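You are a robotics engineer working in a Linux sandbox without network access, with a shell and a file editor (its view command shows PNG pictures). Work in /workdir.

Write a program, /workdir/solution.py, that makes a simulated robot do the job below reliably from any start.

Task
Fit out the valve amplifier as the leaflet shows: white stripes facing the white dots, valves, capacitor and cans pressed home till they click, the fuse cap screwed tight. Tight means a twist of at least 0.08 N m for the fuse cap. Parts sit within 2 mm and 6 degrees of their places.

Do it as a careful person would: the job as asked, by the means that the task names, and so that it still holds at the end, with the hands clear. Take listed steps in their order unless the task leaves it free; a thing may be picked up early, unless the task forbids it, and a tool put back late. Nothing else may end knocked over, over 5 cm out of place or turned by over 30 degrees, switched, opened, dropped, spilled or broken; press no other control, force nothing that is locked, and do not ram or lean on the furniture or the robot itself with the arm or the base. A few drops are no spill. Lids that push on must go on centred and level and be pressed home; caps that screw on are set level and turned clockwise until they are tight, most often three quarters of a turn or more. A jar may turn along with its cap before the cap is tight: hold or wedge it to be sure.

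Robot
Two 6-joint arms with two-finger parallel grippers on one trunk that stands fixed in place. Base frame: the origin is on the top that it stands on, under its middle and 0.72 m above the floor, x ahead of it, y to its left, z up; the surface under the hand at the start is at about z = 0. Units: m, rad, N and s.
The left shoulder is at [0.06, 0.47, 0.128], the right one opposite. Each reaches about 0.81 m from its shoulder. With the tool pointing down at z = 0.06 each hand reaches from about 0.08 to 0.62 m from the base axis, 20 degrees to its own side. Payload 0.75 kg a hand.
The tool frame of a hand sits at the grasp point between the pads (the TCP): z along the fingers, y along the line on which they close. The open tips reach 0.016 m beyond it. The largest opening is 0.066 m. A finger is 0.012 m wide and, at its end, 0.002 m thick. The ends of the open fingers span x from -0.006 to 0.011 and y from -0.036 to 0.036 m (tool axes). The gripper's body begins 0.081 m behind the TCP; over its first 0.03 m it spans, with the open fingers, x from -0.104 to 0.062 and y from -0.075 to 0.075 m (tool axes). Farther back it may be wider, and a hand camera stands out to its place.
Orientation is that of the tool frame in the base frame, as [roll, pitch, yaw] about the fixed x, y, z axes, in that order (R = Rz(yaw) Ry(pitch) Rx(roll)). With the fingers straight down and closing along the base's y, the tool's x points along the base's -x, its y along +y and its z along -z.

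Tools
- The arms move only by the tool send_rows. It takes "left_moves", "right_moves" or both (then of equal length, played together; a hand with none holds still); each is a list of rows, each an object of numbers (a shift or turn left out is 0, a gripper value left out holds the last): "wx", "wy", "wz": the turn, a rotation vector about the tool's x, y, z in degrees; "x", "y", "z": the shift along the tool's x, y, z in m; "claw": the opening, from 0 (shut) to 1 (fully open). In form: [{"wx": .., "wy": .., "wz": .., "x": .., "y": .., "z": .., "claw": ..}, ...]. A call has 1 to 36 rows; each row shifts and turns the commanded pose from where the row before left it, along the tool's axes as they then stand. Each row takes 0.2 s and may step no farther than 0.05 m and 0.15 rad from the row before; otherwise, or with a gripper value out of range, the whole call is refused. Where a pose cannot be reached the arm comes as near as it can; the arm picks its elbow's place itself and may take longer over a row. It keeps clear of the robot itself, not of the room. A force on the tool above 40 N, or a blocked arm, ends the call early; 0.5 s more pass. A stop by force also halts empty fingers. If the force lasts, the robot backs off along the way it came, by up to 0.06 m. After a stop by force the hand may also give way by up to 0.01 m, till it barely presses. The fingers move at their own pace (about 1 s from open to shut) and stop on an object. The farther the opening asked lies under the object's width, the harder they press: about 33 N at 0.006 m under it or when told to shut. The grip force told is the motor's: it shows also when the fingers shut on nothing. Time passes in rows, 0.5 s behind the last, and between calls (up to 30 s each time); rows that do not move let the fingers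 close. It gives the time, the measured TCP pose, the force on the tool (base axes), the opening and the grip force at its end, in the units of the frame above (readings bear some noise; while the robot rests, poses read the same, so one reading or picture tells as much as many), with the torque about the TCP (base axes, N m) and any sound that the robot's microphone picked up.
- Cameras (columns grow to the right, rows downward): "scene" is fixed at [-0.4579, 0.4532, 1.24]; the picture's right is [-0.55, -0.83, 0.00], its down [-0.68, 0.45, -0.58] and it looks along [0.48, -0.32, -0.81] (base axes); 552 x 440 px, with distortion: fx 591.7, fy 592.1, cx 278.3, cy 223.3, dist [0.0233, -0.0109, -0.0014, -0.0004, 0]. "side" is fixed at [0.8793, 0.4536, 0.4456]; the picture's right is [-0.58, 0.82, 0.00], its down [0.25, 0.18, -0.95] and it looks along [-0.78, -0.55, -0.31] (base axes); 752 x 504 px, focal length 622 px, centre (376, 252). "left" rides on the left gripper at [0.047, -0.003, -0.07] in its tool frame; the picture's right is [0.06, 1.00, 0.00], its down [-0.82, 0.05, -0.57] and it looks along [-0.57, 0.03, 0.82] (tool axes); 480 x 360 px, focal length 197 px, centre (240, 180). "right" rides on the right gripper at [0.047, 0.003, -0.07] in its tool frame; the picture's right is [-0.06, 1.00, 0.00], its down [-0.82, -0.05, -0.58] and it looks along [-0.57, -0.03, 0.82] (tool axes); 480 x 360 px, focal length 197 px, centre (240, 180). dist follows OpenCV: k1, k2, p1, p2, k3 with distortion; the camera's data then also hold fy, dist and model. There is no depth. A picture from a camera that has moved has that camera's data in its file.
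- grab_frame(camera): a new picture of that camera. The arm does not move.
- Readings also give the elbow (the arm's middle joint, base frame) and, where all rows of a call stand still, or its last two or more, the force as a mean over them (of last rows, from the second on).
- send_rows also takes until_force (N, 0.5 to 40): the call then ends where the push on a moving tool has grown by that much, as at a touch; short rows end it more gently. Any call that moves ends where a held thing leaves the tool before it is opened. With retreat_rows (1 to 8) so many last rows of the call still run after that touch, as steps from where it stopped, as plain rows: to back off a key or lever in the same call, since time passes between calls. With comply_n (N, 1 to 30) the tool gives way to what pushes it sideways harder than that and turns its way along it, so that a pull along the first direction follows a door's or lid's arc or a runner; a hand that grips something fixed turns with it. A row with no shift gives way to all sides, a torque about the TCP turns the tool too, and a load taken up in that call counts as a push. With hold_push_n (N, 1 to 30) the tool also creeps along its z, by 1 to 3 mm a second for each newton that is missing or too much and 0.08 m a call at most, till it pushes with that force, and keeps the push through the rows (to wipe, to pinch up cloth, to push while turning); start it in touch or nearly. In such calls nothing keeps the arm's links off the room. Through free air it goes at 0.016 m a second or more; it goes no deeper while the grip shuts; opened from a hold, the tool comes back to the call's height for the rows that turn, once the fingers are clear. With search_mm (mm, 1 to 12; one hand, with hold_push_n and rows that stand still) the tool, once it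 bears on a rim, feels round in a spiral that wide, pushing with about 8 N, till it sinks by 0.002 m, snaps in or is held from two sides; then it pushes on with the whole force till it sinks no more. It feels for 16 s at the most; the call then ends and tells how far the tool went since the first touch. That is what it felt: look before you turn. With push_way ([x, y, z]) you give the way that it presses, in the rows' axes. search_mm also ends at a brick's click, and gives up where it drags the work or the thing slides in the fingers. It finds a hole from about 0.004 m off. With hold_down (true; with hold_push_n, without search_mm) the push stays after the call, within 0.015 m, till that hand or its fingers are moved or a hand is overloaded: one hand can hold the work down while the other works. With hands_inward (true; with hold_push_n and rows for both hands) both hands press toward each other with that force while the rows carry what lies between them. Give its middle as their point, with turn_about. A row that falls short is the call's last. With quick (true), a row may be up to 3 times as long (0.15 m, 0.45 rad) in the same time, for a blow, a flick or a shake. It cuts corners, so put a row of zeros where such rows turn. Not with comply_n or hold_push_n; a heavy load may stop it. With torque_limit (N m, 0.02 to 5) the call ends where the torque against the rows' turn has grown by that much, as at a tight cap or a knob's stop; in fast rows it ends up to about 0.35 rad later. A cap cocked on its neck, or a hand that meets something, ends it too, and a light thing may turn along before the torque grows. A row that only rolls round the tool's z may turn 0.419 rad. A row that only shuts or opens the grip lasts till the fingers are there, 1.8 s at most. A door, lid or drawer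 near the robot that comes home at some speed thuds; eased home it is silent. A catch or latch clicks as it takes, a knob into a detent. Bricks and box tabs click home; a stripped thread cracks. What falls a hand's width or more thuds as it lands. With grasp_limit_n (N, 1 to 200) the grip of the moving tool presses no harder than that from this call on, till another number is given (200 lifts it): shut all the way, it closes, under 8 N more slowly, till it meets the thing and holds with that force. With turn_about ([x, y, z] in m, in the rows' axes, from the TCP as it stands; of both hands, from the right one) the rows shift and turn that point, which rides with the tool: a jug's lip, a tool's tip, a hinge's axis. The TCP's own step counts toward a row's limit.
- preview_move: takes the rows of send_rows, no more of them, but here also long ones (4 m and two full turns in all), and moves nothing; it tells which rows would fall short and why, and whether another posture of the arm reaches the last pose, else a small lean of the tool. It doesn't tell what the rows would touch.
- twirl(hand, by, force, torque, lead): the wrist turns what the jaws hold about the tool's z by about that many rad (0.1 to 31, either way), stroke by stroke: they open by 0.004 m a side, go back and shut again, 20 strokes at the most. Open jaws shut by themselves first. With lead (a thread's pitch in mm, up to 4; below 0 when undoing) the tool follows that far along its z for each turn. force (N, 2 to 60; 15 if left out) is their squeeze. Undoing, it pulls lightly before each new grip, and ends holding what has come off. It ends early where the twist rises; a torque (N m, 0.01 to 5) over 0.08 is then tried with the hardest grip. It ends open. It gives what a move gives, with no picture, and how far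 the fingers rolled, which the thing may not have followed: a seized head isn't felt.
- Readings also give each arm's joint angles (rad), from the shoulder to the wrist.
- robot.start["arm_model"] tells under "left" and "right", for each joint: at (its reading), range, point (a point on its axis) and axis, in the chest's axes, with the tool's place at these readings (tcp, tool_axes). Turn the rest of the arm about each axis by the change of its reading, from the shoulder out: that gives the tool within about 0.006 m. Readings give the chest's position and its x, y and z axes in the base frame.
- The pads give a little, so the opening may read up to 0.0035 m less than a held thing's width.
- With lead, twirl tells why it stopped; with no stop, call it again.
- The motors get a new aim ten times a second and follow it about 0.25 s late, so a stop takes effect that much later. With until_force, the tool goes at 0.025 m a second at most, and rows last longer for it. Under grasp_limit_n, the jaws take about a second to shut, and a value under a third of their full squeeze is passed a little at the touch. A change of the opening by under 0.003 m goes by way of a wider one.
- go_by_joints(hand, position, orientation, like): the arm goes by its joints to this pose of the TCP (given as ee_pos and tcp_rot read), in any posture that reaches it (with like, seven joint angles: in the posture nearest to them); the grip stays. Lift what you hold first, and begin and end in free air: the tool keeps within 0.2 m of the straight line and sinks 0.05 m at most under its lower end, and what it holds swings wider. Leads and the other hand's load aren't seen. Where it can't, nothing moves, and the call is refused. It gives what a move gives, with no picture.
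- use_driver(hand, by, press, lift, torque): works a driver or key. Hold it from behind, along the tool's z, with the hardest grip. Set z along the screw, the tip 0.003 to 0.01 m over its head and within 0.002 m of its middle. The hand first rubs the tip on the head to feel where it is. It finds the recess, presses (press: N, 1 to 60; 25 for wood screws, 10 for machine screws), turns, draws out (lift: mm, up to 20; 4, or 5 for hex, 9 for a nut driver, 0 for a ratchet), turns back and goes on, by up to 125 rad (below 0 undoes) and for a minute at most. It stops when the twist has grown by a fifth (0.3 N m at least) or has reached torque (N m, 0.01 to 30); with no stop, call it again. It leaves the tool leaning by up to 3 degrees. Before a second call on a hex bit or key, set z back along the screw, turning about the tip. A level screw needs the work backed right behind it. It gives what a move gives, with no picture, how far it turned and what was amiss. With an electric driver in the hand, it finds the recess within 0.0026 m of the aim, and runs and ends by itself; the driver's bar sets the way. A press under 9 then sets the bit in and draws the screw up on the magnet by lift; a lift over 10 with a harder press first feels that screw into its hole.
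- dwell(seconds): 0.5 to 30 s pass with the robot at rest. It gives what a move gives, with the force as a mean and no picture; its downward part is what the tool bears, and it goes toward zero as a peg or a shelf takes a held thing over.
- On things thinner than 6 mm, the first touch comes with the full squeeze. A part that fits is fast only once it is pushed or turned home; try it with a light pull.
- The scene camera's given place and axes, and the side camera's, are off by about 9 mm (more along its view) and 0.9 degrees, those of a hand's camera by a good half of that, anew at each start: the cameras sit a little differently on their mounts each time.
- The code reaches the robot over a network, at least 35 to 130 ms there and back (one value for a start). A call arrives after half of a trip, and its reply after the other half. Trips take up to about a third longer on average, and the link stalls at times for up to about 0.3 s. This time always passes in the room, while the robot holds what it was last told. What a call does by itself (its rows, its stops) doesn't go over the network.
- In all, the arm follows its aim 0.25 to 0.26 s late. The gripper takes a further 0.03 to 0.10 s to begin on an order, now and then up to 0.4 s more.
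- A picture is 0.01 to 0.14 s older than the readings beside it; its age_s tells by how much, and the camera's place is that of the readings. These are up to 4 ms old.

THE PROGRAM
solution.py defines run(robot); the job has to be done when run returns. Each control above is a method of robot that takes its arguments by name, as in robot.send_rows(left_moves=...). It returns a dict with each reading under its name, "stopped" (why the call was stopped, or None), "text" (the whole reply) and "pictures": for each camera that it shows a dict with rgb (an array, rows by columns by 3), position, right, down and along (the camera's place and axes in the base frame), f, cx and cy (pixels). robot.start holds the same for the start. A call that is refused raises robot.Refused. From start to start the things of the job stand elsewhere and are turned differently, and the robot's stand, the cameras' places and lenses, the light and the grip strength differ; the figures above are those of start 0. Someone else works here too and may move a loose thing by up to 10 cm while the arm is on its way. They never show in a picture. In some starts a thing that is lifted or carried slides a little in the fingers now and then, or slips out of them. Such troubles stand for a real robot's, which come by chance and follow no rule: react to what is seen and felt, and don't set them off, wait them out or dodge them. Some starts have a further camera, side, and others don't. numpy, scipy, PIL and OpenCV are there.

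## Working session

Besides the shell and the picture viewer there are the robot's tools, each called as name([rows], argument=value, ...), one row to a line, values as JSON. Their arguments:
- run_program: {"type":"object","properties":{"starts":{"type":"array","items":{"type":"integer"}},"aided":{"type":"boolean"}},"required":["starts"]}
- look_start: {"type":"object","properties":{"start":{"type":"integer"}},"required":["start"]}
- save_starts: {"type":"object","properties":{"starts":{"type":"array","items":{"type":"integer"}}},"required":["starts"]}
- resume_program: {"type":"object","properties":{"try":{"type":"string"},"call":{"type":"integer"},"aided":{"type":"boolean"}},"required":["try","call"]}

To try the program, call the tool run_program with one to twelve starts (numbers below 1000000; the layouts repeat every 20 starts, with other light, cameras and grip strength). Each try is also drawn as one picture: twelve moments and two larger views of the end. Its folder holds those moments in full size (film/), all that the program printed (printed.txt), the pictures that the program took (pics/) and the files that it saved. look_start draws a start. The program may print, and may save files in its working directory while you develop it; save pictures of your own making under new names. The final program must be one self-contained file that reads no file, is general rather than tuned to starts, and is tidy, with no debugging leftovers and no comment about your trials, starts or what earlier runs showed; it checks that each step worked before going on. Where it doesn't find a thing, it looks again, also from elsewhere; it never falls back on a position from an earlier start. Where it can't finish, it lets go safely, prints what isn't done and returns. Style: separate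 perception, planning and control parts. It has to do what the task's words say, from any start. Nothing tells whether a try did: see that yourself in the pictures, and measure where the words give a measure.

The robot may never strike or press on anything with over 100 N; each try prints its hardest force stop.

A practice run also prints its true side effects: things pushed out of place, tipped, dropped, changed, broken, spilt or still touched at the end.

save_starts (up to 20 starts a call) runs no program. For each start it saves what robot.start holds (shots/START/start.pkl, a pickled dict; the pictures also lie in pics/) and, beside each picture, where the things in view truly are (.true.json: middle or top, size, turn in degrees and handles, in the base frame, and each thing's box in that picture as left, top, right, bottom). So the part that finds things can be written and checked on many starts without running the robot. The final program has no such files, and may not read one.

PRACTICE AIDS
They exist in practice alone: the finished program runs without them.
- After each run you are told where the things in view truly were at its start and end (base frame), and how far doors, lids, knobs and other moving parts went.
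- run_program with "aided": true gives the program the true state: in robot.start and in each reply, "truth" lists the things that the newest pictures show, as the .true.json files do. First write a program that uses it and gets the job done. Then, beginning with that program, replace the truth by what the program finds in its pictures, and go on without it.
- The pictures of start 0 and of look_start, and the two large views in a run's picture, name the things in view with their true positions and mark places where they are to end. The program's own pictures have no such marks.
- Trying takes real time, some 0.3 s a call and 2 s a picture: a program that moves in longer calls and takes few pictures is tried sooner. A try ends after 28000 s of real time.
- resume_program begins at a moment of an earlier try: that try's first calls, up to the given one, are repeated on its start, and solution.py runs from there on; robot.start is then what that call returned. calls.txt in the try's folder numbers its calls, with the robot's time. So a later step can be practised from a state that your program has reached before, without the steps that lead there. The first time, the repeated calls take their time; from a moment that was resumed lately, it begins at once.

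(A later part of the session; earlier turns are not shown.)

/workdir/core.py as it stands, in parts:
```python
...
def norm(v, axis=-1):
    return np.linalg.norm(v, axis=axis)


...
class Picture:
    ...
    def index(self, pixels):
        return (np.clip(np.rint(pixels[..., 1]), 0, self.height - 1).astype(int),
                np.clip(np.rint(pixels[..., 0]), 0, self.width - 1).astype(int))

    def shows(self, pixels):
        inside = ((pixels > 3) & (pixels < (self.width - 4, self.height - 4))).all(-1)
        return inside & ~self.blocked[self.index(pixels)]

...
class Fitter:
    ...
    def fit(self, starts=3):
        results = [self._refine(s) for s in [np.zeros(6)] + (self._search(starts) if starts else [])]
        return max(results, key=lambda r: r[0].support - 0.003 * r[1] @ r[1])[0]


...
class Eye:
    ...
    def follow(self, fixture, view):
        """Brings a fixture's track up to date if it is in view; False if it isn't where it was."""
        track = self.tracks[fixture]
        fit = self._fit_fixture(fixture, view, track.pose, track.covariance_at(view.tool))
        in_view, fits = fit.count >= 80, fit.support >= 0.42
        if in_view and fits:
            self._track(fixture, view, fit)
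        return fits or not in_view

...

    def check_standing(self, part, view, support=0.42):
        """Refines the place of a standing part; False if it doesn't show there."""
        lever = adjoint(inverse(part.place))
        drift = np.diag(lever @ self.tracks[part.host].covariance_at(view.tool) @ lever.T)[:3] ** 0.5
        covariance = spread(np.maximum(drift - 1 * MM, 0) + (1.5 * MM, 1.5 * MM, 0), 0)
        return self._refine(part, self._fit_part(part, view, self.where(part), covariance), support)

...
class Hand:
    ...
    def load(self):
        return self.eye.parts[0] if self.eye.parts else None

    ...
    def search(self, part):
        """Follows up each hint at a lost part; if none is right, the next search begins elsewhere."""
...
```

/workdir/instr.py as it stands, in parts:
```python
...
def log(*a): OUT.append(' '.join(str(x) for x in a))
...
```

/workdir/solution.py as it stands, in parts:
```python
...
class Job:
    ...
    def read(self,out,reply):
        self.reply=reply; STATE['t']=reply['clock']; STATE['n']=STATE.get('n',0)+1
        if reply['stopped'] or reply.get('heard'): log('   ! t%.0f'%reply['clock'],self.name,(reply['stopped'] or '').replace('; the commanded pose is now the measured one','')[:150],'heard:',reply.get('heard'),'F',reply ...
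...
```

```bash
cd /workdir; python3 - <<'E'
p='src/40_scene.py'; s=open(p).read()
s=s.replace("""        in_view, fits = fit.count >= 80, fit.support >= 0.42
""","""        in_view = fit.count >= 80
        fits = fit.support >= min(0.3 + fit.count / 3000, 0.42)  # a close view is mostly in the hand's shadow
""")
s=s.replace("def check_standing(self, part, view, support=0.42):","def check_standing(self, part, view, support=0.4):")
open(p,'w').write(s)
p='src/10_geometry.py'; s=open(p).read()
s='''"""Fits out a valve amplifier with two arms, as its leaflet shows.

Perception fits edge models of the fingers, the chassis, the boards and the parts to the pictures of
the hand cameras. Planning knows the leaflet's steps and chooses hands, grasps and routes. Control
moves the arms by their readings, and checks each step by sight, touch and sound. The job puts these
together and takes up a step again whenever a part has been moved or has slipped.
"""

'''+s
open(p,'w').write(s)
E
./build.sh; cp core.py solution.py; python3 -m pyflakes solution.py 2>&1 | head; awk 'length>120' solution.py | wc -l; wc -l solution.py; python3 - <<'E'
import ast,re,collections
src=open('/workdir/solution.py').read(); t=ast.parse(src)
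names=collections.Counter(re.findall(r'[A-Za-z_]\w*',src))
defs=[n.name for n in ast.walk(t) if isinstance(n,(ast.FunctionDef,ast.ClassDef))]
defs+=[x.id for n in t.body if isinstance(n,ast.Assign) for tg in n.targets for x in ast.walk(tg) if isinstance(x,ast.Name)]
print('unused defs',[d for d in defs if names[d]<2 and d!='run'])
st={n.attr for n in ast.walk(t) if isinstance(n,ast.Attribute) and isinstance(n.ctx,ast.Store)}
ld={n.attr for n in ast.walk(t) if isinstance(n,ast.Attribute) and isinstance(n.ctx,ast.Load)}
print('attrs never read',st-ld)
for f in ast.walk(t):
    if isinstance(f,ast.FunctionDef):
        s={n.id for n in ast.walk(f) if isinstance(n,ast.Name) and isinstance(n.ctx,ast.Store)}|{a.arg for a in f.args.args}
        l={n.id for n in ast.walk(f) if isinstance(n,ast.Name) and isinstance(n.ctx,ast.Load)}
        if s-l-{'_','self'}: print(f.name,s-l-{'_','self'})
print([l for l in src.split('\n') if re.search(r'truth|open\(|pickle|trial|debug|start \d|TODO',l)])
E
```

```text
python3.13: No module named pyflakes
0
1723 solution.py
unused defs []
attrs never read set()
[]
```

run_program(starts=[743452,754473,765494,776515,787536,798557,809578,820599,831620,842641,853662,864683])

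```text
start 743452: the program ran to its end; ended at 723 s after 565 calls; force stops 0; side effects: none; picture: runs/046_start743452/film.png
truly, at the start (base frame, m): amplifier chassis middle [0.228, 0.01, 0.058], turned -89.0 degrees; ceramic fuse middle [0.197, 0.243, 0.025], turned -93.0 degrees; rectifier valve middle [0.337, 0.315, 0.059], turned -53.0 degrees; output valve middle [0.333, 0.235, 0.056], turned -148.0 degrees; output valve middle [0.27, 0.319, 0.056], turned -68.0 degrees; smoothing capacitor middle [0.265, 0.239, 0.038], turned -93.0 degrees; fuse cap middle [0.202, 0.323, 0.022], turned -93.0 degrees; preamp valve middle [0.201, -0.246, 0.037], turned -96.0 degrees; preamp valve middle [0.266, -0.253, 0.037], turned -96.0 degrees; preamp valve middle [0.332, -0.26, 0.037], turned -96.0 degrees; screening can middle [0.194, -0.314, 0.041], turned -96.0 degrees; screening can middle [0.259, -0.321, 0.041], turned -96.0 degrees; screening can middle [0.325, -0.328, 0.041], turned -96.0 degrees; large valve board middle [0.267, 0.279, 0.012], turned -93.0 degrees; small valve board middle [0.263, -0.287, 0.009], turned -96.0 degrees; amplifier leaflet middle [0.532, -0.437, 0.133], turned -88.0 degrees
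truly, at the end (base frame, m): amplifier chassis middle [0.228, 0.01, 0.058], turned -89.0 degrees; ceramic fuse middle [0.188, 0.135, 0.072], turned -89.0 degrees; rectifier valve middle [0.267, 0.066, 0.106], turned -89.0 degrees; output valve middle [0.268, 0.01, 0.103], turned -89.0 degrees; output valve middle [0.269, -0.046, 0.103], turned -90.0 degrees; smoothing capacitor middle [0.189, 0.073, 0.085], turned -59.0 degrees; fuse cap middle [0.188, 0.135, 0.08], turned -86.0 degrees; preamp valve middle [0.19, 0.009, 0.086], turned -89.0 degrees; preamp valve middle [0.191, -0.047, 0.086], turned -89.0 degrees; preamp valve middle [0.192, -0.103, 0.086], turned -89.0 degrees; screening can middle [0.19, 0.009, 0.088], turned -89.0 degrees; screening can middle [0.191, -0.047, 0.088], turned -89.0 degrees; screening can middle [0.192, -0.103, 0.088], turned -89.0 degrees; large valve board middle [0.265, 0.281, 0.012], turned -93.0 degrees; small valve board middle [0.261, -0.288, 0.009], turned -96.0 degrees; amplifier leaflet middle [0.532, -0.437, 0.133], turned -88.0 degrees
The amplifier is fitted out.

start 754473: the program ran to its end; ended at 728 s after 562 calls; force stops 0; side effects: none; picture: runs/046_start754473/film.png
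truly, at the start (base frame, m): amplifier chassis middle [0.19, 0.007, 0.058], turned -84.0 degrees; ceramic fuse middle [0.175, 0.25, 0.025], turned -90.0 degrees; rectifier valve middle [0.311, 0.33, 0.059], turned -50.0 degrees; output valve middle [0.311, 0.25, 0.056], turned -145.0 degrees; output valve middle [0.243, 0.33, 0.056], turned -65.0 degrees; smoothing capacitor middle [0.243, 0.25, 0.038], turned -90.0 degrees; fuse cap middle [0.175, 0.331, 0.022], turned -90.0 degrees; preamp valve middle [0.196, -0.239, 0.037], turned -96.0 degrees; preamp valve middle [0.261, -0.245, 0.037], turned -96.0 degrees; preamp valve middle [0.327, -0.252, 0.037], turned -96.0 degrees; screening can middle [0.189, -0.307, 0.041], turned -96.0 degrees; screening can middle [0.255, -0.313, 0.041], turned -96.0 degrees; screening can middle [0.32, -0.32, 0.041], turned -96.0 degrees; small valve board middle [0.258, -0.279, 0.009], turned -96.0 degrees; large valve board middle [0.243, 0.29, 0.012], turned -90.0 degrees; amplifier leaflet middle [0.501, -0.46, 0.133], turned -86.0 degrees
truly, at the end (base frame, m): amplifier chassis middle [0.19, 0.007, 0.058], turned -84.0 degrees; ceramic fuse middle [0.139, 0.128, 0.072], turned -84.0 degrees; rectifier valve middle [0.224, 0.067, 0.106], turned -84.0 degrees; output valve middle [0.23, 0.011, 0.103], turned -84.0 degrees; output valve middle [0.236, -0.045, 0.103], turned -84.0 degrees; smoothing capacitor middle [0.146, 0.066, 0.085], turned -86.0 degrees; fuse cap middle [0.139, 0.128, 0.08], turned -81.0 degrees; preamp valve middle [0.152, 0.003, 0.086], turned -84.0 degrees; preamp valve middle [0.158, -0.053, 0.086], turned -84.0 degrees; preamp valve middle [0.164, -0.109, 0.086], turned -84.0 degrees; screening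 can middle [0.152, 0.003, 0.088], turned -84.0 degrees; screening can middle [0.158, -0.053, 0.088], turned -78.0 degrees; screening can middle [0.164, -0.109, 0.088], turned -84.0 degrees; large valve board middle [0.242, 0.291, 0.012], turned -89.0 degrees; small valve board middle [0.256, -0.282, 0.009], turned -95.0 degrees; amplifier leaflet middle [0.501, -0.46, 0.133], turned -86.0 degrees
Setback: stopped in row 5 (left hand): the held thing left the tool; the commanded pose is now the measured one.
The amplifier is fitted out.

start 765494: the program ran to its end; ended at 707 s after 561 calls; force stops 0; side effects: none; picture: runs/046_start765494/film.png
truly, at the start (base frame, m): amplifier chassis middle [0.234, -0.012, 0.058], turned -87.0 degrees; ceramic fuse middle [0.176, 0.25, 0.025], turned -97.0 degrees; rectifier valve middle [0.32, 0.313, 0.059], turned -57.0 degrees; output valve middle [0.311, 0.234, 0.056], turned -152.0 degrees; output valve middle [0.253, 0.321, 0.056], turned -72.0 degrees; smoothing capacitor middle [0.243, 0.242, 0.038], turned -97.0 degrees; fuse cap middle [0.185, 0.329, 0.022], turned -97.0 degrees; preamp valve middle [0.199, -0.237, 0.037], turned -90.0 degrees; preamp valve middle [0.265, -0.237, 0.037], turned -90.0 degrees; preamp valve middle [0.331, -0.237, 0.037], turned -90.0 degrees; screening can middle [0.199, -0.305, 0.041], turned -90.0 degrees; screening can middle [0.265, -0.305, 0.041], turned -90.0 degrees; screening can middle [0.331, -0.305, 0.041], turned -90.0 degrees; large valve board middle [0.248, 0.282, 0.012], turned -97.0 degrees; small valve board middle [0.265, -0.271, 0.009], turned -90.0 degrees; amplifier leaflet middle [0.501, -0.425, 0.133], turned -87.0 degrees
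truly, at the end (base frame, m): amplifier chassis middle [0.234, -0.012, 0.058], turned -87.0 degrees; ceramic fuse middle [0.19, 0.112, 0.072], turned -87.0 degrees; rectifier valve middle [0.272, 0.046, 0.106], turned -87.0 degrees; output valve middle [0.274, -0.01, 0.103], turned -87.0 degrees; output valve middle [0.277, -0.066, 0.103], turned -88.0 degrees; smoothing capacitor middle [0.193, 0.05, 0.086], turned -87.0 degrees; fuse cap middle [0.19, 0.112, 0.08], turned -79.0 degrees; preamp valve middle [0.199, -0.07, 0.086], turned -87.0 degrees; preamp valve middle [0.202, -0.126, 0.086], turned -86.0 degrees; screening can middle [0.196, -0.014, 0.088], turned -88.0 degrees; screening can middle [0.199, -0.07, 0.088], turned -87.0 degrees; screening can middle [0.202, -0.126, 0.088], turned -87.0 degrees; large valve board middle [0.246, 0.284, 0.012], turned -97.0 degrees; small valve board middle [0.264, -0.272, 0.009], turned -89.0 degrees; amplifier leaflet middle [0.501, -0.425, 0.133], turned -87.0 degrees
Setback: the fuse cap isn't where it was.
The amplifier is fitted out.

start 776515: the program ran to its end; ended at 877 s after 665 calls; force stops 0; side effects: none; picture: runs/046_start776515/film.png
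truly, at the start (base frame, m): amplifier chassis middle [0.227, -0.082, 0.058], turned -89.0 degrees; ceramic fuse middle [0.187, 0.15, 0.025], turned -90.0 degrees; rectifier valve middle [0.323, 0.229, 0.059], turned -50.0 degrees; output valve middle [0.323, 0.149, 0.056], turned -145.0 degrees; output valve middle [0.255, 0.229, 0.056], turned -65.0 degrees; smoothing capacitor middle [0.255, 0.149, 0.038], turned -90.0 degrees; fuse cap middle [0.187, 0.23, 0.022], turned -90.0 degrees; preamp valve middle [0.212, -0.331, 0.037], turned -109.0 degrees; preamp valve middle [0.275, -0.352, 0.037], turned -109.0 degrees; preamp valve middle [0.337, -0.373, 0.037], turned -109.0 degrees; screening can middle [0.191, -0.396, 0.041], turned -109.0 degrees; screening can middle [0.253, -0.417, 0.041], turned -109.0 degrees; screening can middle [0.316, -0.438, 0.041], turned -109.0 degrees; large valve board middle [0.255, 0.189, 0.012], turned -90.0 degrees; small valve board middle [0.264, -0.384, 0.009], turned -109.0 degrees; amplifier leaflet middle [0.53, -0.445, 0.133], turned -92.0 degrees
truly, at the end (base frame, m): amplifier chassis middle [0.227, -0.082, 0.058], turned -89.0 degrees; rectifier valve middle [0.266, -0.025, 0.106], turned -89.0 degrees; output valve middle [0.267, -0.081, 0.103], turned -90.0 degrees; output valve middle [0.268, -0.137, 0.103], turned -90.0 degrees; smoothing capacitor middle [0.188, -0.018, 0.085], turned -59.0 degrees; fuse cap middle [0.187, 0.044, 0.08], turned -90.0 degrees; preamp valve middle [0.189, -0.082, 0.086], turned -89.0 degrees; preamp valve middle [0.19, -0.138, 0.086], turned -89.0 degrees; preamp valve middle [0.19, -0.194, 0.086], turned -89.0 degrees; screening can middle [0.189, -0.082, 0.088], turned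 -119.0 degrees; screening can middle [0.19, -0.138, 0.088], turned -89.0 degrees; screening can middle [0.19, -0.194, 0.088], turned -89.0 degrees; small valve board middle [0.261, -0.386, 0.009], turned -107.0 degrees; large valve board middle [0.255, 0.19, 0.012], turned -90.0 degrees; amplifier leaflet middle [0.53, -0.445, 0.133], turned -92.0 degrees
The amplifier is fitted out.

start 787536: the program ran to its end; ended at 725 s after 570 calls; force stops 0; side effects: none; picture: runs/046_start787536/film.png
truly, at the start (base frame, m): amplifier chassis middle [0.219, 0.008, 0.058], turned -99.0 degrees; ceramic fuse middle [0.193, 0.25, 0.025], turned -87.0 degrees; rectifier valve middle [0.324, 0.338, 0.059], turned -47.0 degrees; output valve middle [0.329, 0.258, 0.056], turned -142.0 degrees; output valve middle [0.256, 0.334, 0.056], turned -62.0 degrees; smoothing capacitor middle [0.261, 0.254, 0.038], turned -87.0 degrees; fuse cap middle [0.188, 0.329, 0.022], turned -87.0 degrees; preamp valve middle [0.207, -0.243, 0.037], turned -101.0 degrees; preamp valve middle [0.271, -0.256, 0.037], turned -101.0 degrees; preamp valve middle [0.336, -0.269, 0.037], turned -101.0 degrees; screening can middle [0.193, -0.31, 0.041], turned -101.0 degrees; screening can middle [0.258, -0.323, 0.041], turned -101.0 degrees; screening can middle [0.323, -0.336, 0.041], turned -101.0 degrees; small valve board middle [0.265, -0.29, 0.009], turned -101.0 degrees; large valve board middle [0.258, 0.294, 0.012], turned -87.0 degrees; amplifier leaflet middle [0.499, -0.389, 0.133], turned -90.0 degrees
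truly, at the end (base frame, m): amplifier chassis middle [0.219, 0.008, 0.058], turned -99.0 degrees; ceramic fuse middle [0.202, 0.138, 0.072], turned -99.0 degrees; rectifier valve middle [0.268, 0.056, 0.106], turned -99.0 degrees; output valve middle [0.259, 0.001, 0.103], turned -100.0 degrees; output valve middle [0.25, -0.054, 0.103], turned -99.0 degrees; smoothing capacitor middle [0.192, 0.077, 0.086], turned -96.0 degrees; fuse cap middle [0.202, 0.138, 0.08], turned -96.0 degrees; preamp valve middle [0.182, 0.014, 0.086], turned -100.0 degrees; preamp valve middle [0.173, -0.041, 0.086], turned -100.0 degrees; preamp valve middle [0.163, -0.097, 0.086], turned -99.0 degrees; screening can middle [0.182, 0.014, 0.088], turned -90.0 degrees; screening can middle [0.173, -0.041, 0.088], turned -99.0 degrees; screening can middle [0.163, -0.097, 0.088], turned -99.0 degrees; large valve board middle [0.256, 0.295, 0.012], turned -86.0 degrees; small valve board middle [0.263, -0.29, 0.009], turned -101.0 degrees; amplifier leaflet middle [0.499, -0.389, 0.133], turned -90.0 degrees
Setback: the capacitor isn't where it was.
The amplifier is fitted out.

start 798557: the program ran to its end; ended at 746 s after 569 calls; force stops 0; side effects: none; picture: runs/046_start798557/film.png
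truly, at the start (base frame, m): amplifier chassis middle [0.17, 0.004, 0.058], turned -80.0 degrees; ceramic fuse middle [0.192, 0.24, 0.025], turned -90.0 degrees; rectifier valve middle [0.328, 0.32, 0.059], turned -50.0 degrees; output valve middle [0.328, 0.24, 0.056], turned -145.0 degrees; output valve middle [0.26, 0.32, 0.056], turned -65.0 degrees; smoothing capacitor middle [0.26, 0.24, 0.038], turned -90.0 degrees; fuse cap middle [0.192, 0.32, 0.022], turned -90.0 degrees; preamp valve middle [0.202, -0.241, 0.037], turned -88.0 degrees; preamp valve middle [0.267, -0.238, 0.037], turned -88.0 degrees; preamp valve middle [0.333, -0.236, 0.037], turned -88.0 degrees; screening can middle [0.204, -0.309, 0.041], turned -88.0 degrees; screening can middle [0.27, -0.306, 0.041], turned -88.0 degrees; screening can middle [0.336, -0.304, 0.041], turned -88.0 degrees; small valve board middle [0.269, -0.272, 0.009], turned -88.0 degrees; large valve board middle [0.26, 0.28, 0.012], turned -90.0 degrees; amplifier leaflet middle [0.499, -0.424, 0.133], turned -89.0 degrees
truly, at the end (base frame, m): amplifier chassis middle [0.17, 0.004, 0.058], turned -80.0 degrees; ceramic fuse middle [0.112, 0.122, 0.072], turned -80.0 degrees; rectifier valve middle [0.2, 0.066, 0.106], turned -80.0 degrees; output valve middle [0.21, 0.011, 0.103], turned -80.0 degrees; output valve middle [0.219, -0.044, 0.103], turned -80.0 degrees; smoothing capacitor middle [0.122, 0.061, 0.085], turned -80.0 degrees; fuse cap middle [0.112, 0.122, 0.08], turned -96.0 degrees; preamp valve middle [0.133, -0.002, 0.086], turned -80.0 degrees; preamp valve middle [0.142, -0.057, 0.086], turned -80.0 degrees; preamp valve middle [0.152, -0.113, 0.086], turned -70.0 degrees; screening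 can middle [0.133, -0.002, 0.088], turned -81.0 degrees; screening can middle [0.142, -0.057, 0.088], turned -80.0 degrees; screening can middle [0.152, -0.113, 0.088], turned -80.0 degrees; small valve board middle [0.268, -0.274, 0.009], turned -87.0 degrees; large valve board middle [0.258, 0.282, 0.012], turned -89.0 degrees; amplifier leaflet middle [0.499, -0.424, 0.133], turned -89.0 degrees
The amplifier is fitted out.

start 809578: the program ran to its end; ended at 729 s after 557 calls; force stops 0; side effects: none; picture: runs/046_start809578/film.png
truly, at the start (base frame, m): amplifier chassis middle [0.242, 0.005, 0.058], turned -98.0 degrees; ceramic fuse middle [0.192, 0.24, 0.025], turned -90.0 degrees; rectifier valve middle [0.328, 0.32, 0.059], turned -50.0 degrees; output valve middle [0.328, 0.24, 0.056], turned -145.0 degrees; output valve middle [0.26, 0.32, 0.056], turned -65.0 degrees; smoothing capacitor middle [0.26, 0.24, 0.038], turned -90.0 degrees; fuse cap middle [0.192, 0.32, 0.022], turned -90.0 degrees; preamp valve middle [0.194, -0.236, 0.037], turned -90.0 degrees; preamp valve middle [0.26, -0.236, 0.037], turned -90.0 degrees; preamp valve middle [0.326, -0.236, 0.037], turned -90.0 degrees; screening can middle [0.194, -0.304, 0.041], turned -90.0 degrees; screening can middle [0.26, -0.304, 0.041], turned -90.0 degrees; screening can middle [0.326, -0.304, 0.041], turned -90.0 degrees; small valve board middle [0.26, -0.27, 0.009], turned -90.0 degrees; large valve board middle [0.26, 0.28, 0.012], turned -90.0 degrees; amplifier leaflet middle [0.509, -0.394, 0.133], turned -96.0 degrees
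truly, at the end (base frame, m): amplifier chassis middle [0.242, 0.005, 0.058], turned -98.0 degrees; ceramic fuse middle [0.222, 0.135, 0.072], turned -98.0 degrees; rectifier valve middle [0.289, 0.055, 0.106], turned -98.0 degrees; output valve middle [0.282, -0.001, 0.103], turned -98.0 degrees; output valve middle [0.274, -0.056, 0.103], turned -99.0 degrees; smoothing capacitor middle [0.214, 0.073, 0.085], turned -98.0 degrees; fuse cap middle [0.222, 0.135, 0.08], turned -75.0 degrees; preamp valve middle [0.196, -0.045, 0.086], turned -98.0 degrees; preamp valve middle [0.188, -0.1, 0.086], turned -98.0 degrees; screening can middle [0.204, 0.01, 0.088], turned -98.0 degrees; screening can middle [0.196, -0.045, 0.088], turned -98.0 degrees; screening can middle [0.188, -0.1, 0.088], turned -98.0 degrees; large valve board middle [0.258, 0.282, 0.012], turned -89.0 degrees; small valve board middle [0.259, -0.272, 0.009], turned -89.0 degrees; amplifier leaflet middle [0.509, -0.394, 0.133], turned -96.0 degrees
The amplifier is fitted out.

start 820599: the program ran to its end; ended at 719 s after 572 calls; force stops 0; side effects: none; picture: runs/046_start820599/film.png
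truly, at the start (base frame, m): amplifier chassis middle [0.21, 0.0, 0.058], turned -105.0 degrees; rectifier valve middle [0.324, 0.319, 0.059], turned -51.0 degrees; output valve middle [0.324, 0.239, 0.056], turned -146.0 degrees; output valve middle [0.256, 0.32, 0.056], turned -66.0 degrees; smoothing capacitor middle [0.256, 0.24, 0.038], turned -91.0 degrees; fuse cap middle [0.188, 0.321, 0.022], turned -91.0 degrees; preamp valve middle [0.194, -0.236, 0.037], turned -90.0 degrees; preamp valve middle [0.26, -0.236, 0.037], turned -90.0 degrees; preamp valve middle [0.326, -0.236, 0.037], turned -90.0 degrees; screening can middle [0.194, -0.304, 0.041], turned -90.0 degrees; screening can middle [0.26, -0.304, 0.041], turned -90.0 degrees; screening can middle [0.326, -0.304, 0.041], turned -90.0 degrees; large valve board middle [0.256, 0.28, 0.012], turned -91.0 degrees; small valve board middle [0.26, -0.27, 0.009], turned -90.0 degrees; amplifier leaflet middle [0.503, -0.401, 0.133], turned -95.0 degrees
truly, at the end (base frame, m): amplifier chassis middle [0.21, 0.0, 0.058], turned -105.0 degrees; rectifier valve middle [0.263, 0.043, 0.106], turned -106.0 degrees; output valve middle [0.248, -0.011, 0.103], turned -105.0 degrees; output valve middle [0.233, -0.065, 0.103], turned -105.0 degrees; smoothing capacitor middle [0.191, 0.071, 0.086], turned -89.0 degrees; fuse cap middle [0.207, 0.131, 0.08], turned -103.0 degrees; preamp valve middle [0.173, 0.01, 0.086], turned -94.0 degrees; preamp valve middle [0.158, -0.044, 0.086], turned -105.0 degrees; preamp valve middle [0.143, -0.098, 0.086], turned -105.0 degrees; screening can middle [0.173, 0.01, 0.088], turned -116.0 degrees; screening can middle [0.158, -0.044, 0.088], turned -105.0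 degrees; screening can middle [0.143, -0.098, 0.088], turned -105.0 degrees; small valve board middle [0.258, -0.272, 0.009], turned -90.0 degrees; large valve board middle [0.254, 0.283, 0.012], turned -90.0 degrees; amplifier leaflet middle [0.503, -0.401, 0.133], turned -95.0 degrees
Setback: the capacitor isn't where it was.
The amplifier is fitted out.

start 831620: the program ran to its end; ended at 779 s after 625 calls; force stops 0; side effects: none; picture: runs/046_start831620/film.png
truly, at the start (base frame, m): amplifier chassis middle [0.189, -0.002, 0.058], turned -98.0 degrees; ceramic fuse middle [0.142, 0.24, 0.025], turned -90.0 degrees; rectifier valve middle [0.278, 0.32, 0.059], turned -50.0 degrees; output valve middle [0.278, 0.24, 0.056], turned -145.0 degrees; output valve middle [0.21, 0.32, 0.056], turned -65.0 degrees; smoothing capacitor middle [0.21, 0.24, 0.038], turned -90.0 degrees; fuse cap middle [0.142, 0.32, 0.022], turned -90.0 degrees; preamp valve middle [0.147, -0.245, 0.037], turned -87.0 degrees; preamp valve middle [0.212, -0.241, 0.037], turned -87.0 degrees; preamp valve middle [0.278, -0.238, 0.037], turned -87.0 degrees; screening can middle [0.15, -0.313, 0.041], turned -87.0 degrees; screening can middle [0.216, -0.309, 0.041], turned -87.0 degrees; screening can middle [0.282, -0.306, 0.041], turned -87.0 degrees; large valve board middle [0.21, 0.28, 0.012], turned -90.0 degrees; amplifier leaflet middle [0.453, -0.352, 0.133], turned -86.0 degrees; small valve board middle [0.214, -0.275, 0.009], turned -87.0 degrees
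truly, at the end (base frame, m): amplifier chassis middle [0.189, -0.002, 0.058], turned -98.0 degrees; ceramic fuse middle [0.17, 0.128, 0.072], turned -78.0 degrees; rectifier valve middle [0.236, 0.048, 0.106], turned -98.0 degrees; output valve middle [0.228, -0.008, 0.103], turned -98.0 degrees; output valve middle [0.22, -0.063, 0.103], turned -98.0 degrees; smoothing capacitor middle [0.161, 0.067, 0.086], turned -98.0 degrees; fuse cap middle [0.169, 0.128, 0.08], turned -71.0 degrees; preamp valve middle [0.151, 0.004, 0.086], turned -98.0 degrees; preamp valve middle [0.135, -0.107, 0.086], turned -98.0 degrees; screening can middle [0.151, 0.004, 0.088], turned -99.0 degrees; screening can middle [0.143, -0.052, 0.088], turned -98.0 degrees; screening can middle [0.135, -0.107, 0.088], turned -98.0 degrees; large valve board middle [0.207, 0.282, 0.012], turned -90.0 degrees; small valve board middle [0.212, -0.279, 0.009], turned -86.0 degrees; amplifier leaflet middle [0.453, -0.352, 0.133], turned -86.0 degrees
Setback: the fuse has slid down in the fingers.
Setback: the fuse cap isn't where it was.
The amplifier is fitted out.

start 842641: the program ran to its end; ended at 710 s after 559 calls; force stops 0; side effects: none; picture: runs/046_start842641/film.png
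truly, at the start (base frame, m): amplifier chassis middle [0.193, 0.006, 0.058], turned -81.0 degrees; ceramic fuse middle [0.186, 0.253, 0.025], turned -93.0 degrees; rectifier valve middle [0.325, 0.326, 0.059], turned -53.0 degrees; output valve middle [0.321, 0.246, 0.056], turned -148.0 degrees; output valve middle [0.258, 0.33, 0.056], turned -68.0 degrees; smoothing capacitor middle [0.254, 0.25, 0.038], turned -93.0 degrees; fuse cap middle [0.19, 0.333, 0.022], turned -93.0 degrees; preamp valve middle [0.196, -0.24, 0.037], turned -93.0 degrees; preamp valve middle [0.262, -0.244, 0.037], turned -93.0 degrees; preamp valve middle [0.328, -0.247, 0.037], turned -93.0 degrees; screening can middle [0.192, -0.308, 0.041], turned -93.0 degrees; screening can middle [0.258, -0.312, 0.041], turned -93.0 degrees; screening can middle [0.324, -0.315, 0.041], turned -93.0 degrees; small valve board middle [0.26, -0.278, 0.009], turned -93.0 degrees; large valve board middle [0.256, 0.29, 0.012], turned -93.0 degrees; amplifier leaflet middle [0.499, -0.418, 0.133], turned -85.0 degrees
truly, at the end (base frame, m): amplifier chassis middle [0.193, 0.006, 0.058], turned -81.0 degrees; rectifier valve middle [0.224, 0.068, 0.106], turned -81.0 degrees; output valve middle [0.233, 0.012, 0.103], turned -81.0 degrees; output valve middle [0.241, -0.043, 0.103], turned -81.0 degrees; smoothing capacitor middle [0.146, 0.063, 0.085], turned -81.0 degrees; fuse cap middle [0.137, 0.125, 0.08], turned -78.0 degrees; preamp valve middle [0.156, 0.0, 0.086], turned -68.0 degrees; preamp valve middle [0.164, -0.055, 0.086], turned -81.0 degrees; preamp valve middle [0.173, -0.11, 0.086], turned -81.0 degrees; screening can middle [0.156, 0.0, 0.088], turned -81.0 degrees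; screening can middle [0.164, -0.055, 0.088], turned -81.0 degrees; screening can middle [0.173, -0.11, 0.088], turned -81.0 degrees; large valve board middle [0.253, 0.291, 0.012], turned -92.0 degrees; small valve board middle [0.259, -0.28, 0.009], turned -93.0 degrees; amplifier leaflet middle [0.499, -0.418, 0.133], turned -85.0 degrees
Setback: the output valve has slid down in the fingers.
The amplifier is fitted out.

start 853662: the program ran to its end; ended at 793 s after 644 calls; force stops 0; side effects: none; picture: runs/046_start853662/film.png
truly, at the start (base frame, m): amplifier chassis middle [0.242, -0.094, 0.058], turned -96.0 degrees; ceramic fuse middle [0.183, 0.137, 0.025], turned -90.0 degrees; rectifier valve middle [0.32, 0.216, 0.059], turned -50.0 degrees; output valve middle [0.319, 0.136, 0.056], turned -145.0 degrees; output valve middle [0.252, 0.216, 0.056], turned -65.0 degrees; smoothing capacitor middle [0.251, 0.136, 0.038], turned -90.0 degrees; fuse cap middle [0.184, 0.217, 0.022], turned -90.0 degrees; preamp valve middle [0.196, -0.343, 0.037], turned -86.0 degrees; preamp valve middle [0.261, -0.338, 0.037], turned -86.0 degrees; preamp valve middle [0.327, -0.333, 0.037], turned -86.0 degrees; screening can middle [0.201, -0.411, 0.041], turned -86.0 degrees; screening can middle [0.266, -0.406, 0.041], turned -86.0 degrees; screening can middle [0.332, -0.401, 0.041], turned -86.0 degrees; amplifier leaflet middle [0.509, -0.442, 0.133], turned -85.0 degrees; small valve board middle [0.264, -0.372, 0.009], turned -86.0 degrees; large valve board middle [0.251, 0.176, 0.012], turned -90.0 degrees
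truly, at the end (base frame, m): amplifier chassis middle [0.242, -0.094, 0.058], turned -96.0 degrees; rectifier valve middle [0.288, -0.042, 0.106], turned -96.0 degrees; output valve middle [0.281, -0.098, 0.103], turned -96.0 degrees; output valve middle [0.275, -0.154, 0.103], turned -96.0 degrees; smoothing capacitor middle [0.212, -0.026, 0.086], turned -96.0 degrees; fuse cap middle [0.218, 0.036, 0.08], turned -95.0 degrees; preamp valve middle [0.204, -0.09, 0.086], turned -96.0 degrees; preamp valve middle [0.198, -0.145, 0.086], turned -96.0 degrees; preamp valve middle [0.192, -0.201, 0.086], turned -96.0 degrees; screening can middle [0.204, -0.09, 0.088], turned -96.0 degrees; screening can middle [0.198, -0.145, 0.088], turned -96.0 degrees; screening can middle [0.192, -0.201, 0.088], turned -96.0 degrees; small valve board middle [0.261, -0.374, 0.009], turned -85.0 degrees; large valve board middle [0.251, 0.177, 0.012], turned -90.0 degrees; amplifier leaflet middle [0.509, -0.442, 0.133], turned -85.0 degrees
The amplifier is fitted out.

start 864683: the program ran to its end; ended at 698 s after 548 calls; force stops 0; side effects: none; picture: runs/046_start864683/film.png
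truly, at the start (base frame, m): amplifier chassis middle [0.172, -0.006, 0.058], turned -81.0 degrees; rectifier valve middle [0.319, 0.325, 0.059], turned -54.0 degrees; output valve middle [0.313, 0.245, 0.056], turned -149.0 degrees; output valve middle [0.251, 0.33, 0.056], turned -69.0 degrees; smoothing capacitor middle [0.245, 0.25, 0.038], turned -94.0 degrees; fuse cap middle [0.183, 0.335, 0.022], turned -94.0 degrees; preamp valve middle [0.194, -0.236, 0.037], turned -90.0 degrees; preamp valve middle [0.26, -0.236, 0.037], turned -90.0 degrees; preamp valve middle [0.326, -0.236, 0.037], turned -90.0 degrees; screening can middle [0.194, -0.304, 0.041], turned -90.0 degrees; screening can middle [0.26, -0.304, 0.041], turned -90.0 degrees; screening can middle [0.326, -0.304, 0.041], turned -90.0 degrees; small valve board middle [0.26, -0.27, 0.009], turned -90.0 degrees; large valve board middle [0.248, 0.29, 0.012], turned -94.0 degrees; amplifier leaflet middle [0.504, -0.467, 0.133], turned -94.0 degrees
truly, at the end (base frame, m): amplifier chassis middle [0.172, -0.006, 0.058], turned -81.0 degrees; rectifier valve middle [0.203, 0.056, 0.106], turned -81.0 degrees; output valve middle [0.212, 0.0, 0.103], turned -81.0 degrees; output valve middle [0.22, -0.055, 0.103], turned -81.0 degrees; smoothing capacitor middle [0.125, 0.052, 0.085], turned -86.0 degrees; fuse cap middle [0.115, 0.113, 0.08], turned -77.0 degrees; preamp valve middle [0.135, -0.012, 0.086], turned -81.0 degrees; preamp valve middle [0.143, -0.067, 0.086], turned -81.0 degrees; preamp valve middle [0.152, -0.122, 0.086], turned -80.0 degrees; screening can middle [0.135, -0.012, 0.088], turned -81.0 degrees; screening can middle [0.143, -0.067, 0.088], turned -81.0 degrees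; screening can middle [0.152, -0.122, 0.088], turned -80.0 degrees; large valve board middle [0.247, 0.292, 0.012], turned -95.0 degrees; small valve board middle [0.258, -0.272, 0.009], turned -89.0 degrees; amplifier leaflet middle [0.504, -0.467, 0.133], turned -94.0 degrees
The amplifier is fitted out.
```

```bash
cd /workdir; cp solution.py final_v6.py; cp -r src src_v6; ls runs/046_start864683 runs/046_start864683/film; ls runs/046_start864683/pics | head -8; ls runs/046_start864683/pics | wc -l; head -12 runs/046_start864683/calls.txt | cut -c1-200; grep -n -i -E "torque" runs/046_start864683/calls.txt | cut -c1-260 | head; grep -h "torque grew" runs/045_start6*/log.txt | cut -c1-230 | head -8
```

```text
runs/046_start864683:
calls.txt
film
film.png
pics
printed.txt
solution.py

runs/046_start864683/film:
00_0s.png
01_30s.png
02_68s.png
03_92s.png
04_134s.png
05_167s.png
06_231s.png
07_288s.png
08_395s.png
09_486s.png
10_631s.png
11_698s.png
000_left.json
000_left.png
000_right.json
000_right.png
000_scene.json
000_scene.png
000_side.json
000_side.png
212
1 2.7 s send_rows
2 5.0 s send_rows
3 5.7 s send_rows
4 5.8 s grab_frame
5 8.1 s send_rows
6 8.9 s send_rows
7 9.1 s grab_frame
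8 11.6 s send_rows
9 12.4 s send_rows
10 12.5 s grab_frame
11 16.1 s send_rows
12 16.1 s grab_frame
   ! t425 left stopped in row 12 (left hand): the torque grew by the amount asked heard: None F [0.1, 0.9, -0.6] Tz -0.14 w 23.5 p [0.1635, 0.1215, 0.0992]
   ! t434 left stopped in row 3 (left hand): the torque grew by the amount asked heard: None F [0.2, 1.2, 0.3] Tz -0.11 w 23.3 p [0.1638, 0.1206, 0.099]
   ! t432 left stopped in row 12 (left hand): the torque grew by the amount asked heard: None F [-0.1, 2.1, 0.0] Tz -0.1 w 23.7 p [0.1401, 0.1247, 0.0955]
   ! t439 left stopped in row 3 (left hand): the torque grew by the amount asked heard: None F [-1.1, 2.0, 0.0] Tz -0.14 w 23.5 p [0.1388, 0.1246, 0.0965]
   ! t516 left stopped in row 12 (left hand): the torque grew by the amount asked heard: None F [0.5, -1.0, -0.8] Tz -0.14 w 23.8 p [0.2153, 0.0346, 0.1002]
   ! t522 left stopped in row 3 (left hand): the torque grew by the amount asked heard: None F [-0.9, 1.8, 0.6] Tz -0.15 w 23.6 p [0.2158, 0.0348, 0.1002]
   ! t441 left stopped in row 12 (left hand): the torque grew by the amount asked heard: None F [0.5, 0.1, -0.4] Tz -0.12 w 23.4 p [0.1164, 0.1115, 0.0927]
   ! t451 left stopped in row 3 (left hand): the torque grew by the amount asked heard: None F [0.9, -2.2, -0.1] Tz -0.12 w 23.4 p [0.1149, 0.1107, 0.0954]
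```

View /workdir/runs/046_start754473/film.png

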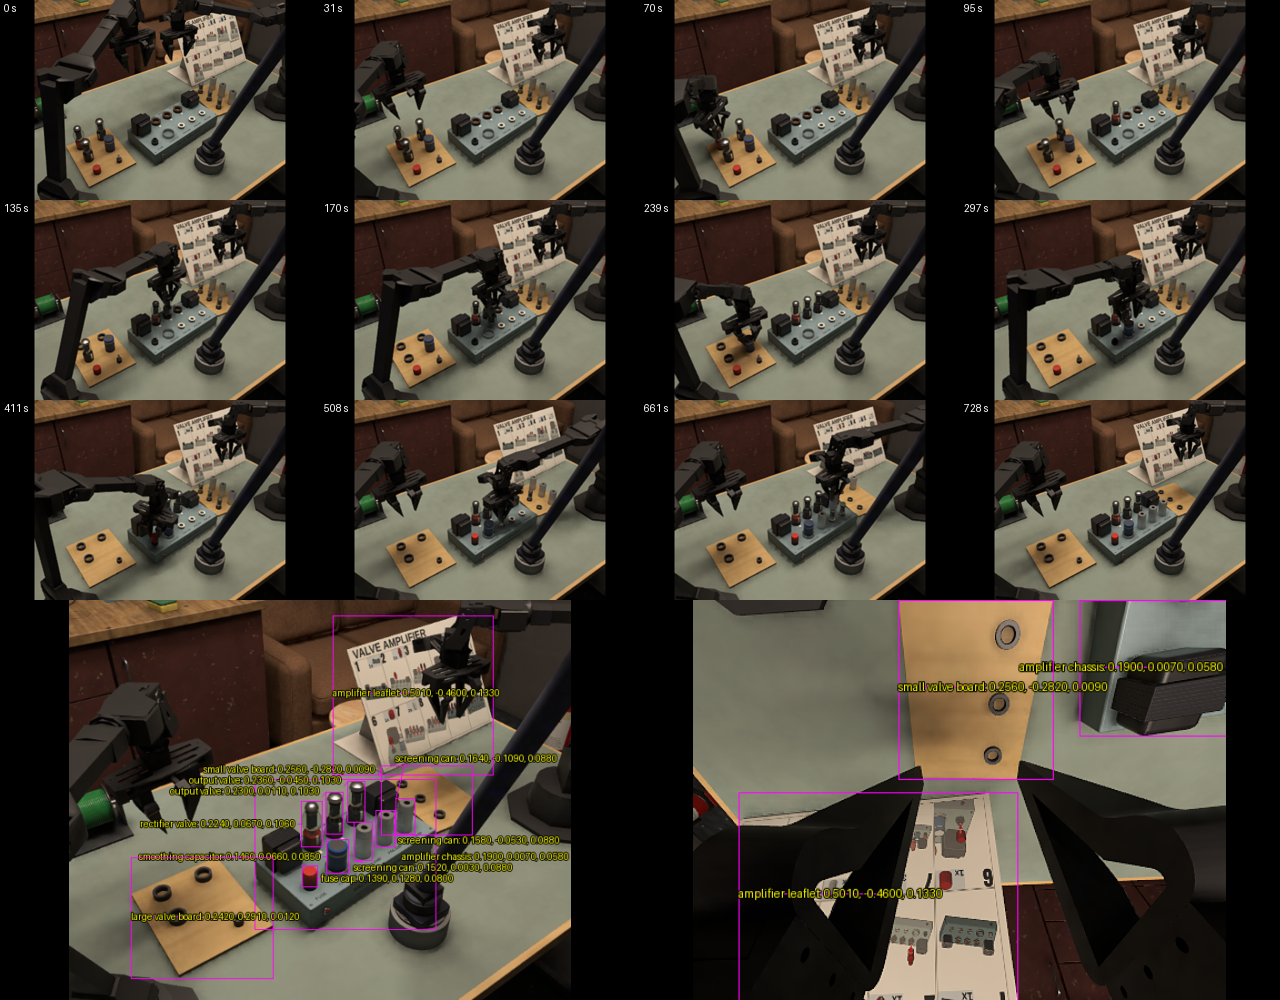

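```bash
cd /workdir; cat > hid.py <<'E'
import glob,json,sys,cv2,numpy as np
ims=[]
for run in sorted(glob.glob(f'runs/{sys.argv[1]}_*')):
    def seq(h):
        F=sorted(glob.glob(f'{run}/pics/*_{h}.png')); return F,np.array([json.load(open(f[:-3]+'json'))['position'] for f in F])
    F,P=seq('left'); 
    R=np.array([json.load(open(f[:-3]+'json'))['right'] for f in F]); k=len(F)-1
    while abs(R[k,1])<0.8: k-=1
    near=np.linalg.norm((P-P[k])[:,:2],axis=1)<0.02
    while near[k]: k-=1
    while not near[k]: k-=1
    a=cv2.imread(F[k])[::-1,::-1][180:300,190:290]; a=cv2.resize(((a/255.)**.55*255).astype(np.uint8),None,fx=2,fy=2,interpolation=cv2.INTER_CUBIC)
    F,P=seq('right'); near=P[:,1]>P[-1,1]-0.04; starts=[i for i in range(1,len(F)) if near[i] and not near[i-1]]
    b=cv2.imread(F[starts[-3]])[::-1,::-1][120:,130:400]; b=((b/255.)**.7*255).astype(np.uint8)
    im=np.hstack([a,b]); cv2.putText(im,run.split('start')[1],(3,14),0,0.5,(0,255,255),1); ims.append(im)
while len(ims)%4: ims.append(ims[0]*0)
cv2.imwrite('v/a.png',np.vstack([np.hstack(ims[i:i+4]) for i in range(0,len(ims),4)]))
E
python3 hid.py 046
```

```text
(no output)
```

View /workdir/v/a.png

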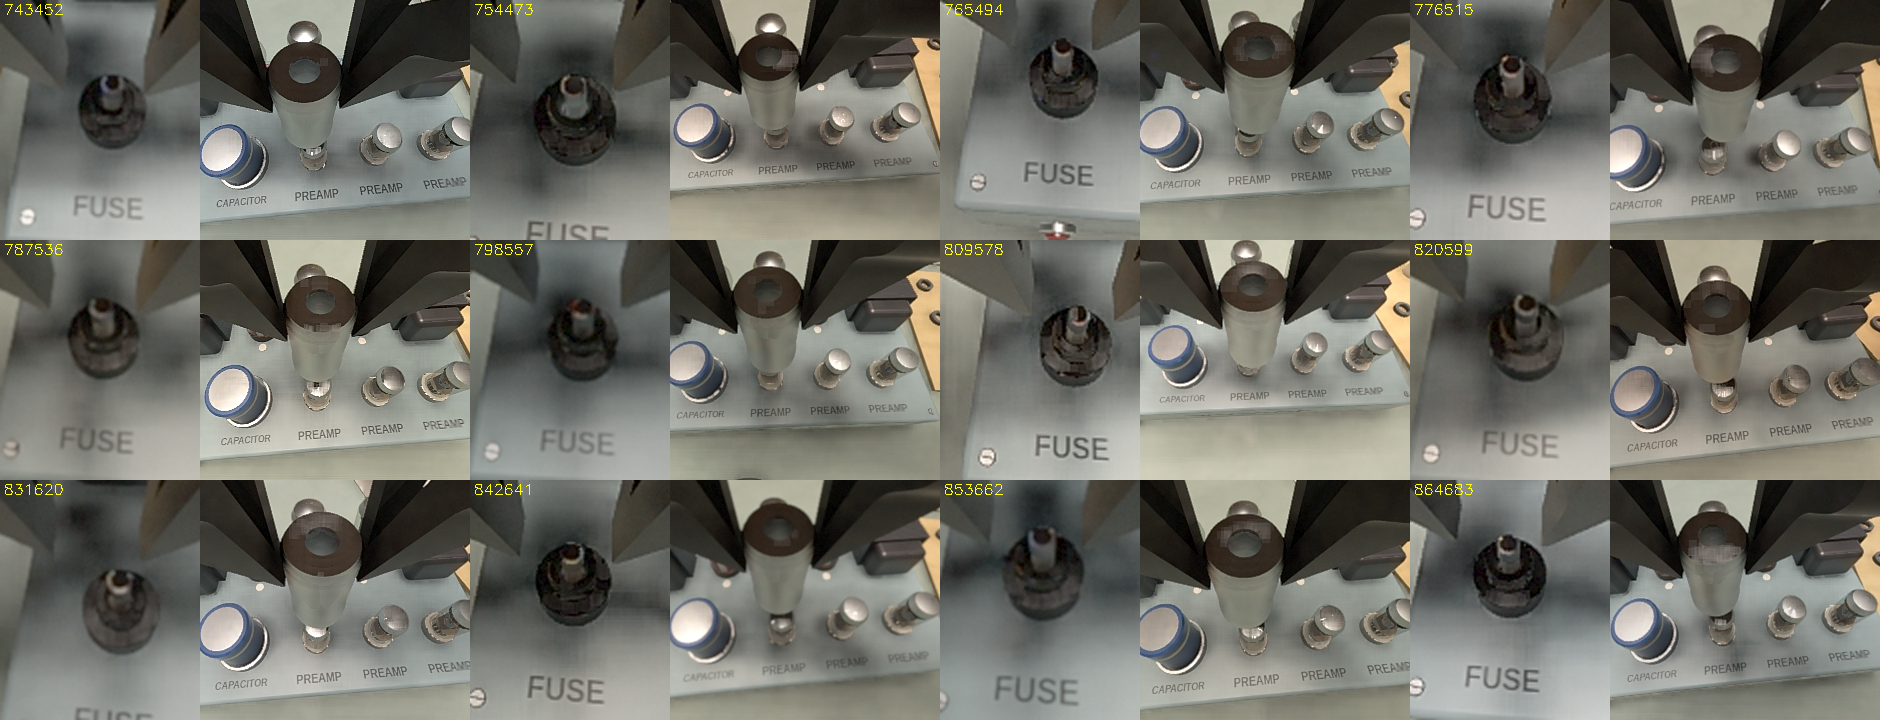

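```bash
cd /workdir; grep -h "torque grew" runs/0{22,25,26,39,42,45}_*/log.txt | sed -E 's/.*row ([0-9]+).*Tz (\S+).*/\1/' | sort -n | uniq -c | tr '\n' ';'; echo; python3 - <<'E'
import glob,re,json,numpy as np
T=[]
for f in glob.glob('runs/0[24][2569]_*/log.txt')+glob.glob('runs/039_*/log.txt'):
    t=[abs(float(x)) for x in re.findall(r'torque grew.*Tz (\S+)',open(f).read())]
    if t: T.append(max(t))
print(len(T),np.sort(T)[:6],np.median(T),max(T))
for run in sorted(glob.glob('runs/046_*')):
    F=sorted(glob.glob(f'{run}/pics/*_left.json')); allp=sorted(f for f in glob.glob(f'{run}/pics/*.json') if '/000_' not in f)
    C=[l.split() for l in open(f'{run}/calls.txt')]; G=[i for i,c in enumerate(C) if c[-1]=='grab_frame']
    out=[]
    for f in F[-4:]:
        i=G[allp.index(f)]; out.append((round(float(C[i-3][1])-float(C[i-4][1]),1),round(float(C[i-1][1])-float(C[i-2][1]),1)))
    print(run,out)
E
```

```text
     44 3;      1 4;      2 5;      3 6;      1 10;     18 11;     27 12;      3 13;      1 14;
61 [0.12 0.12 0.13 0.14 0.14 0.14] 0.17 0.25
runs/046_start743452 [(3.6, 2.3), (4.4, 2.2), (5.2, 2.2), (3.3, 1.8)]
runs/046_start754473 [(3.6, 2.2), (3.7, 2.2), (4.1, 2.2), (3.0, 1.8)]
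runs/046_start765494 [(3.5, 2.2), (4.0, 2.1), (3.5, 2.1), (3.1, 1.8)]
runs/046_start776515 [(4.5, 2.3), (3.6, 2.3), (3.7, 2.3), (3.7, 1.8)]
runs/046_start787536 [(3.6, 2.2), (4.8, 2.2), (3.6, 2.2), (2.9, 1.8)]
runs/046_start798557 [(3.6, 2.3), (3.6, 2.3), (3.7, 2.2), (3.1, 1.9)]
runs/046_start809578 [(4.0, 2.3), (5.3, 2.2), (3.7, 2.2), (1.9, 1.4)]
runs/046_start820599 [(3.6, 2.1), (3.5, 2.1), (4.4, 2.2), (3.1, 2.0)]
runs/046_start831620 [(3.8, 2.1), (4.0, 2.2), (3.6, 2.2), (3.0, 1.8)]
runs/046_start842641 [(3.6, 2.2), (3.6, 2.2), (3.6, 2.2), (3.3, 1.7)]
runs/046_start853662 [(4.4, 2.2), (3.6, 2.2), (3.6, 2.1), (4.6, 1.8)]
runs/046_start864683 [(3.6, 2.2), (3.6, 2.2), (4.4, 2.2), (3.1, 1.8)]
```

```bash
cd /workdir; python3 - <<'E'
import glob
for run in ['runs/046_start809578','runs/046_start864683','runs/046_start798557','runs/046_start831620']:
    F=sorted(glob.glob(f'{run}/pics/*_left.json')); allp=sorted(f for f in glob.glob(f'{run}/pics/*.json') if '/000_' not in f)
    C=[l.split() for l in open(f'{run}/calls.txt')]; G=[i for i,c in enumerate(C) if c[-1]=='grab_frame']
    a,b=G[allp.index(F[-4])],G[allp.index(F[-1])]+10
    print(run,F[-4:]); print(' '.join('%s:%s'%(C[i][0],'PIC' if i in G else round(float(C[i][1])-float(C[i-1][1]),1)) for i in range(a,b)))
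E
```

```text
runs/046_start809578 ['runs/046_start809578/pics/362_left.json', 'runs/046_start809578/pics/370_left.json', 'runs/046_start809578/pics/379_left.json', 'runs/046_start809578/pics/389_left.json']
321:PIC 322:1.8 323:1.1 324:0.8 325:5.3 326:1.0 327:2.2 328:PIC 329:1.9 330:1.0 331:1.1 332:1.0 333:0.8 334:3.7 335:1.0 336:2.2 337:PIC 338:1.8 339:1.0 340:1.1 341:1.0 342:0.9 343:1.9 344:1.1 345:1.4 346:PIC 347:1.9 348:0.8 349:1.2 350:1.0 351:1.9 352:3.2 353:2.5 354:PIC 355:0.9
runs/046_start864683 ['runs/046_start864683/pics/343_left.json', 'runs/046_start864683/pics/351_left.json', 'runs/046_start864683/pics/362_left.json', 'runs/046_start864683/pics/371_left.json']
303:PIC 304:1.8 305:1.0 306:1.2 307:0.8 308:3.6 309:1.0 310:2.2 311:PIC 312:1.9 313:1.0 314:1.0 315:1.0 316:1.2 317:0.8 318:4.4 319:1.0 320:2.2 321:PIC 322:1.8 323:1.0 324:1.0 325:1.0 326:0.8 327:3.1 328:1.0 329:1.8 330:PIC 331:2.0 332:1.0 333:1.0 334:1.0 335:1.8 336:3.4 337:2.4 338:PIC 339:0.8
runs/046_start798557 ['runs/046_start798557/pics/355_left.json', 'runs/046_start798557/pics/365_left.json', 'runs/046_start798557/pics/373_left.json', 'runs/046_start798557/pics/381_left.json']
314:PIC 315:2.1 316:1.0 317:1.1 318:1.0 319:1.3 320:0.8 321:3.6 322:1.9 323:2.3 324:PIC 325:1.9 326:1.0 327:0.8 328:3.7 329:1.0 330:2.2 331:PIC 332:2.0 333:1.1 334:1.0 335:0.8 336:3.1 337:1.0 338:1.9 339:PIC 340:1.9 341:1.0 342:1.1 343:1.0 344:1.1 345:0.8 346:2.0 347:1.0 348:1.9
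runs/046_start831620 ['runs/046_start831620/pics/422_left.json', 'runs/046_start831620/pics/430_left.json', 'runs/046_start831620/pics/439_left.json', 'runs/046_start831620/pics/448_left.json']
379:PIC 380:1.7 381:1.0 382:1.5 383:0.8 384:4.0 385:0.9 386:2.2 387:PIC 388:1.9 389:1.0 390:0.9 391:1.0 392:0.7 393:3.6 394:1.0 395:2.2 396:PIC 397:1.8 398:1.0 399:1.1 400:0.8 401:3.0 402:1.0 403:1.8 404:PIC 405:2.1 406:0.8 407:1.1 408:1.0 409:1.7 410:3.0 411:2.6 412:PIC 413:0.7
```

```bash
cd /workdir; cat > solution.py <<'E'
def run(robot):
    def cap():
        r=robot.grab_frame(camera='left'); return [(t['centre'],t['yaw'],t['tilt']) for t in r['truth'] if 'fuse cap' in t['name']]
    print(robot.start['left_torque'],cap())
    for k in range(10):
        r=robot.send_rows(left_moves=[{'wz':2},{'wz':2},{},{}])
        print(k,r['left_torque'][2],r['left_tcp_rot'][2],r['left_gripper_width'],r.get('heard'),cap())
        if abs(r['left_torque'][2])>0.25: break
E
```

```text
(no output)
```

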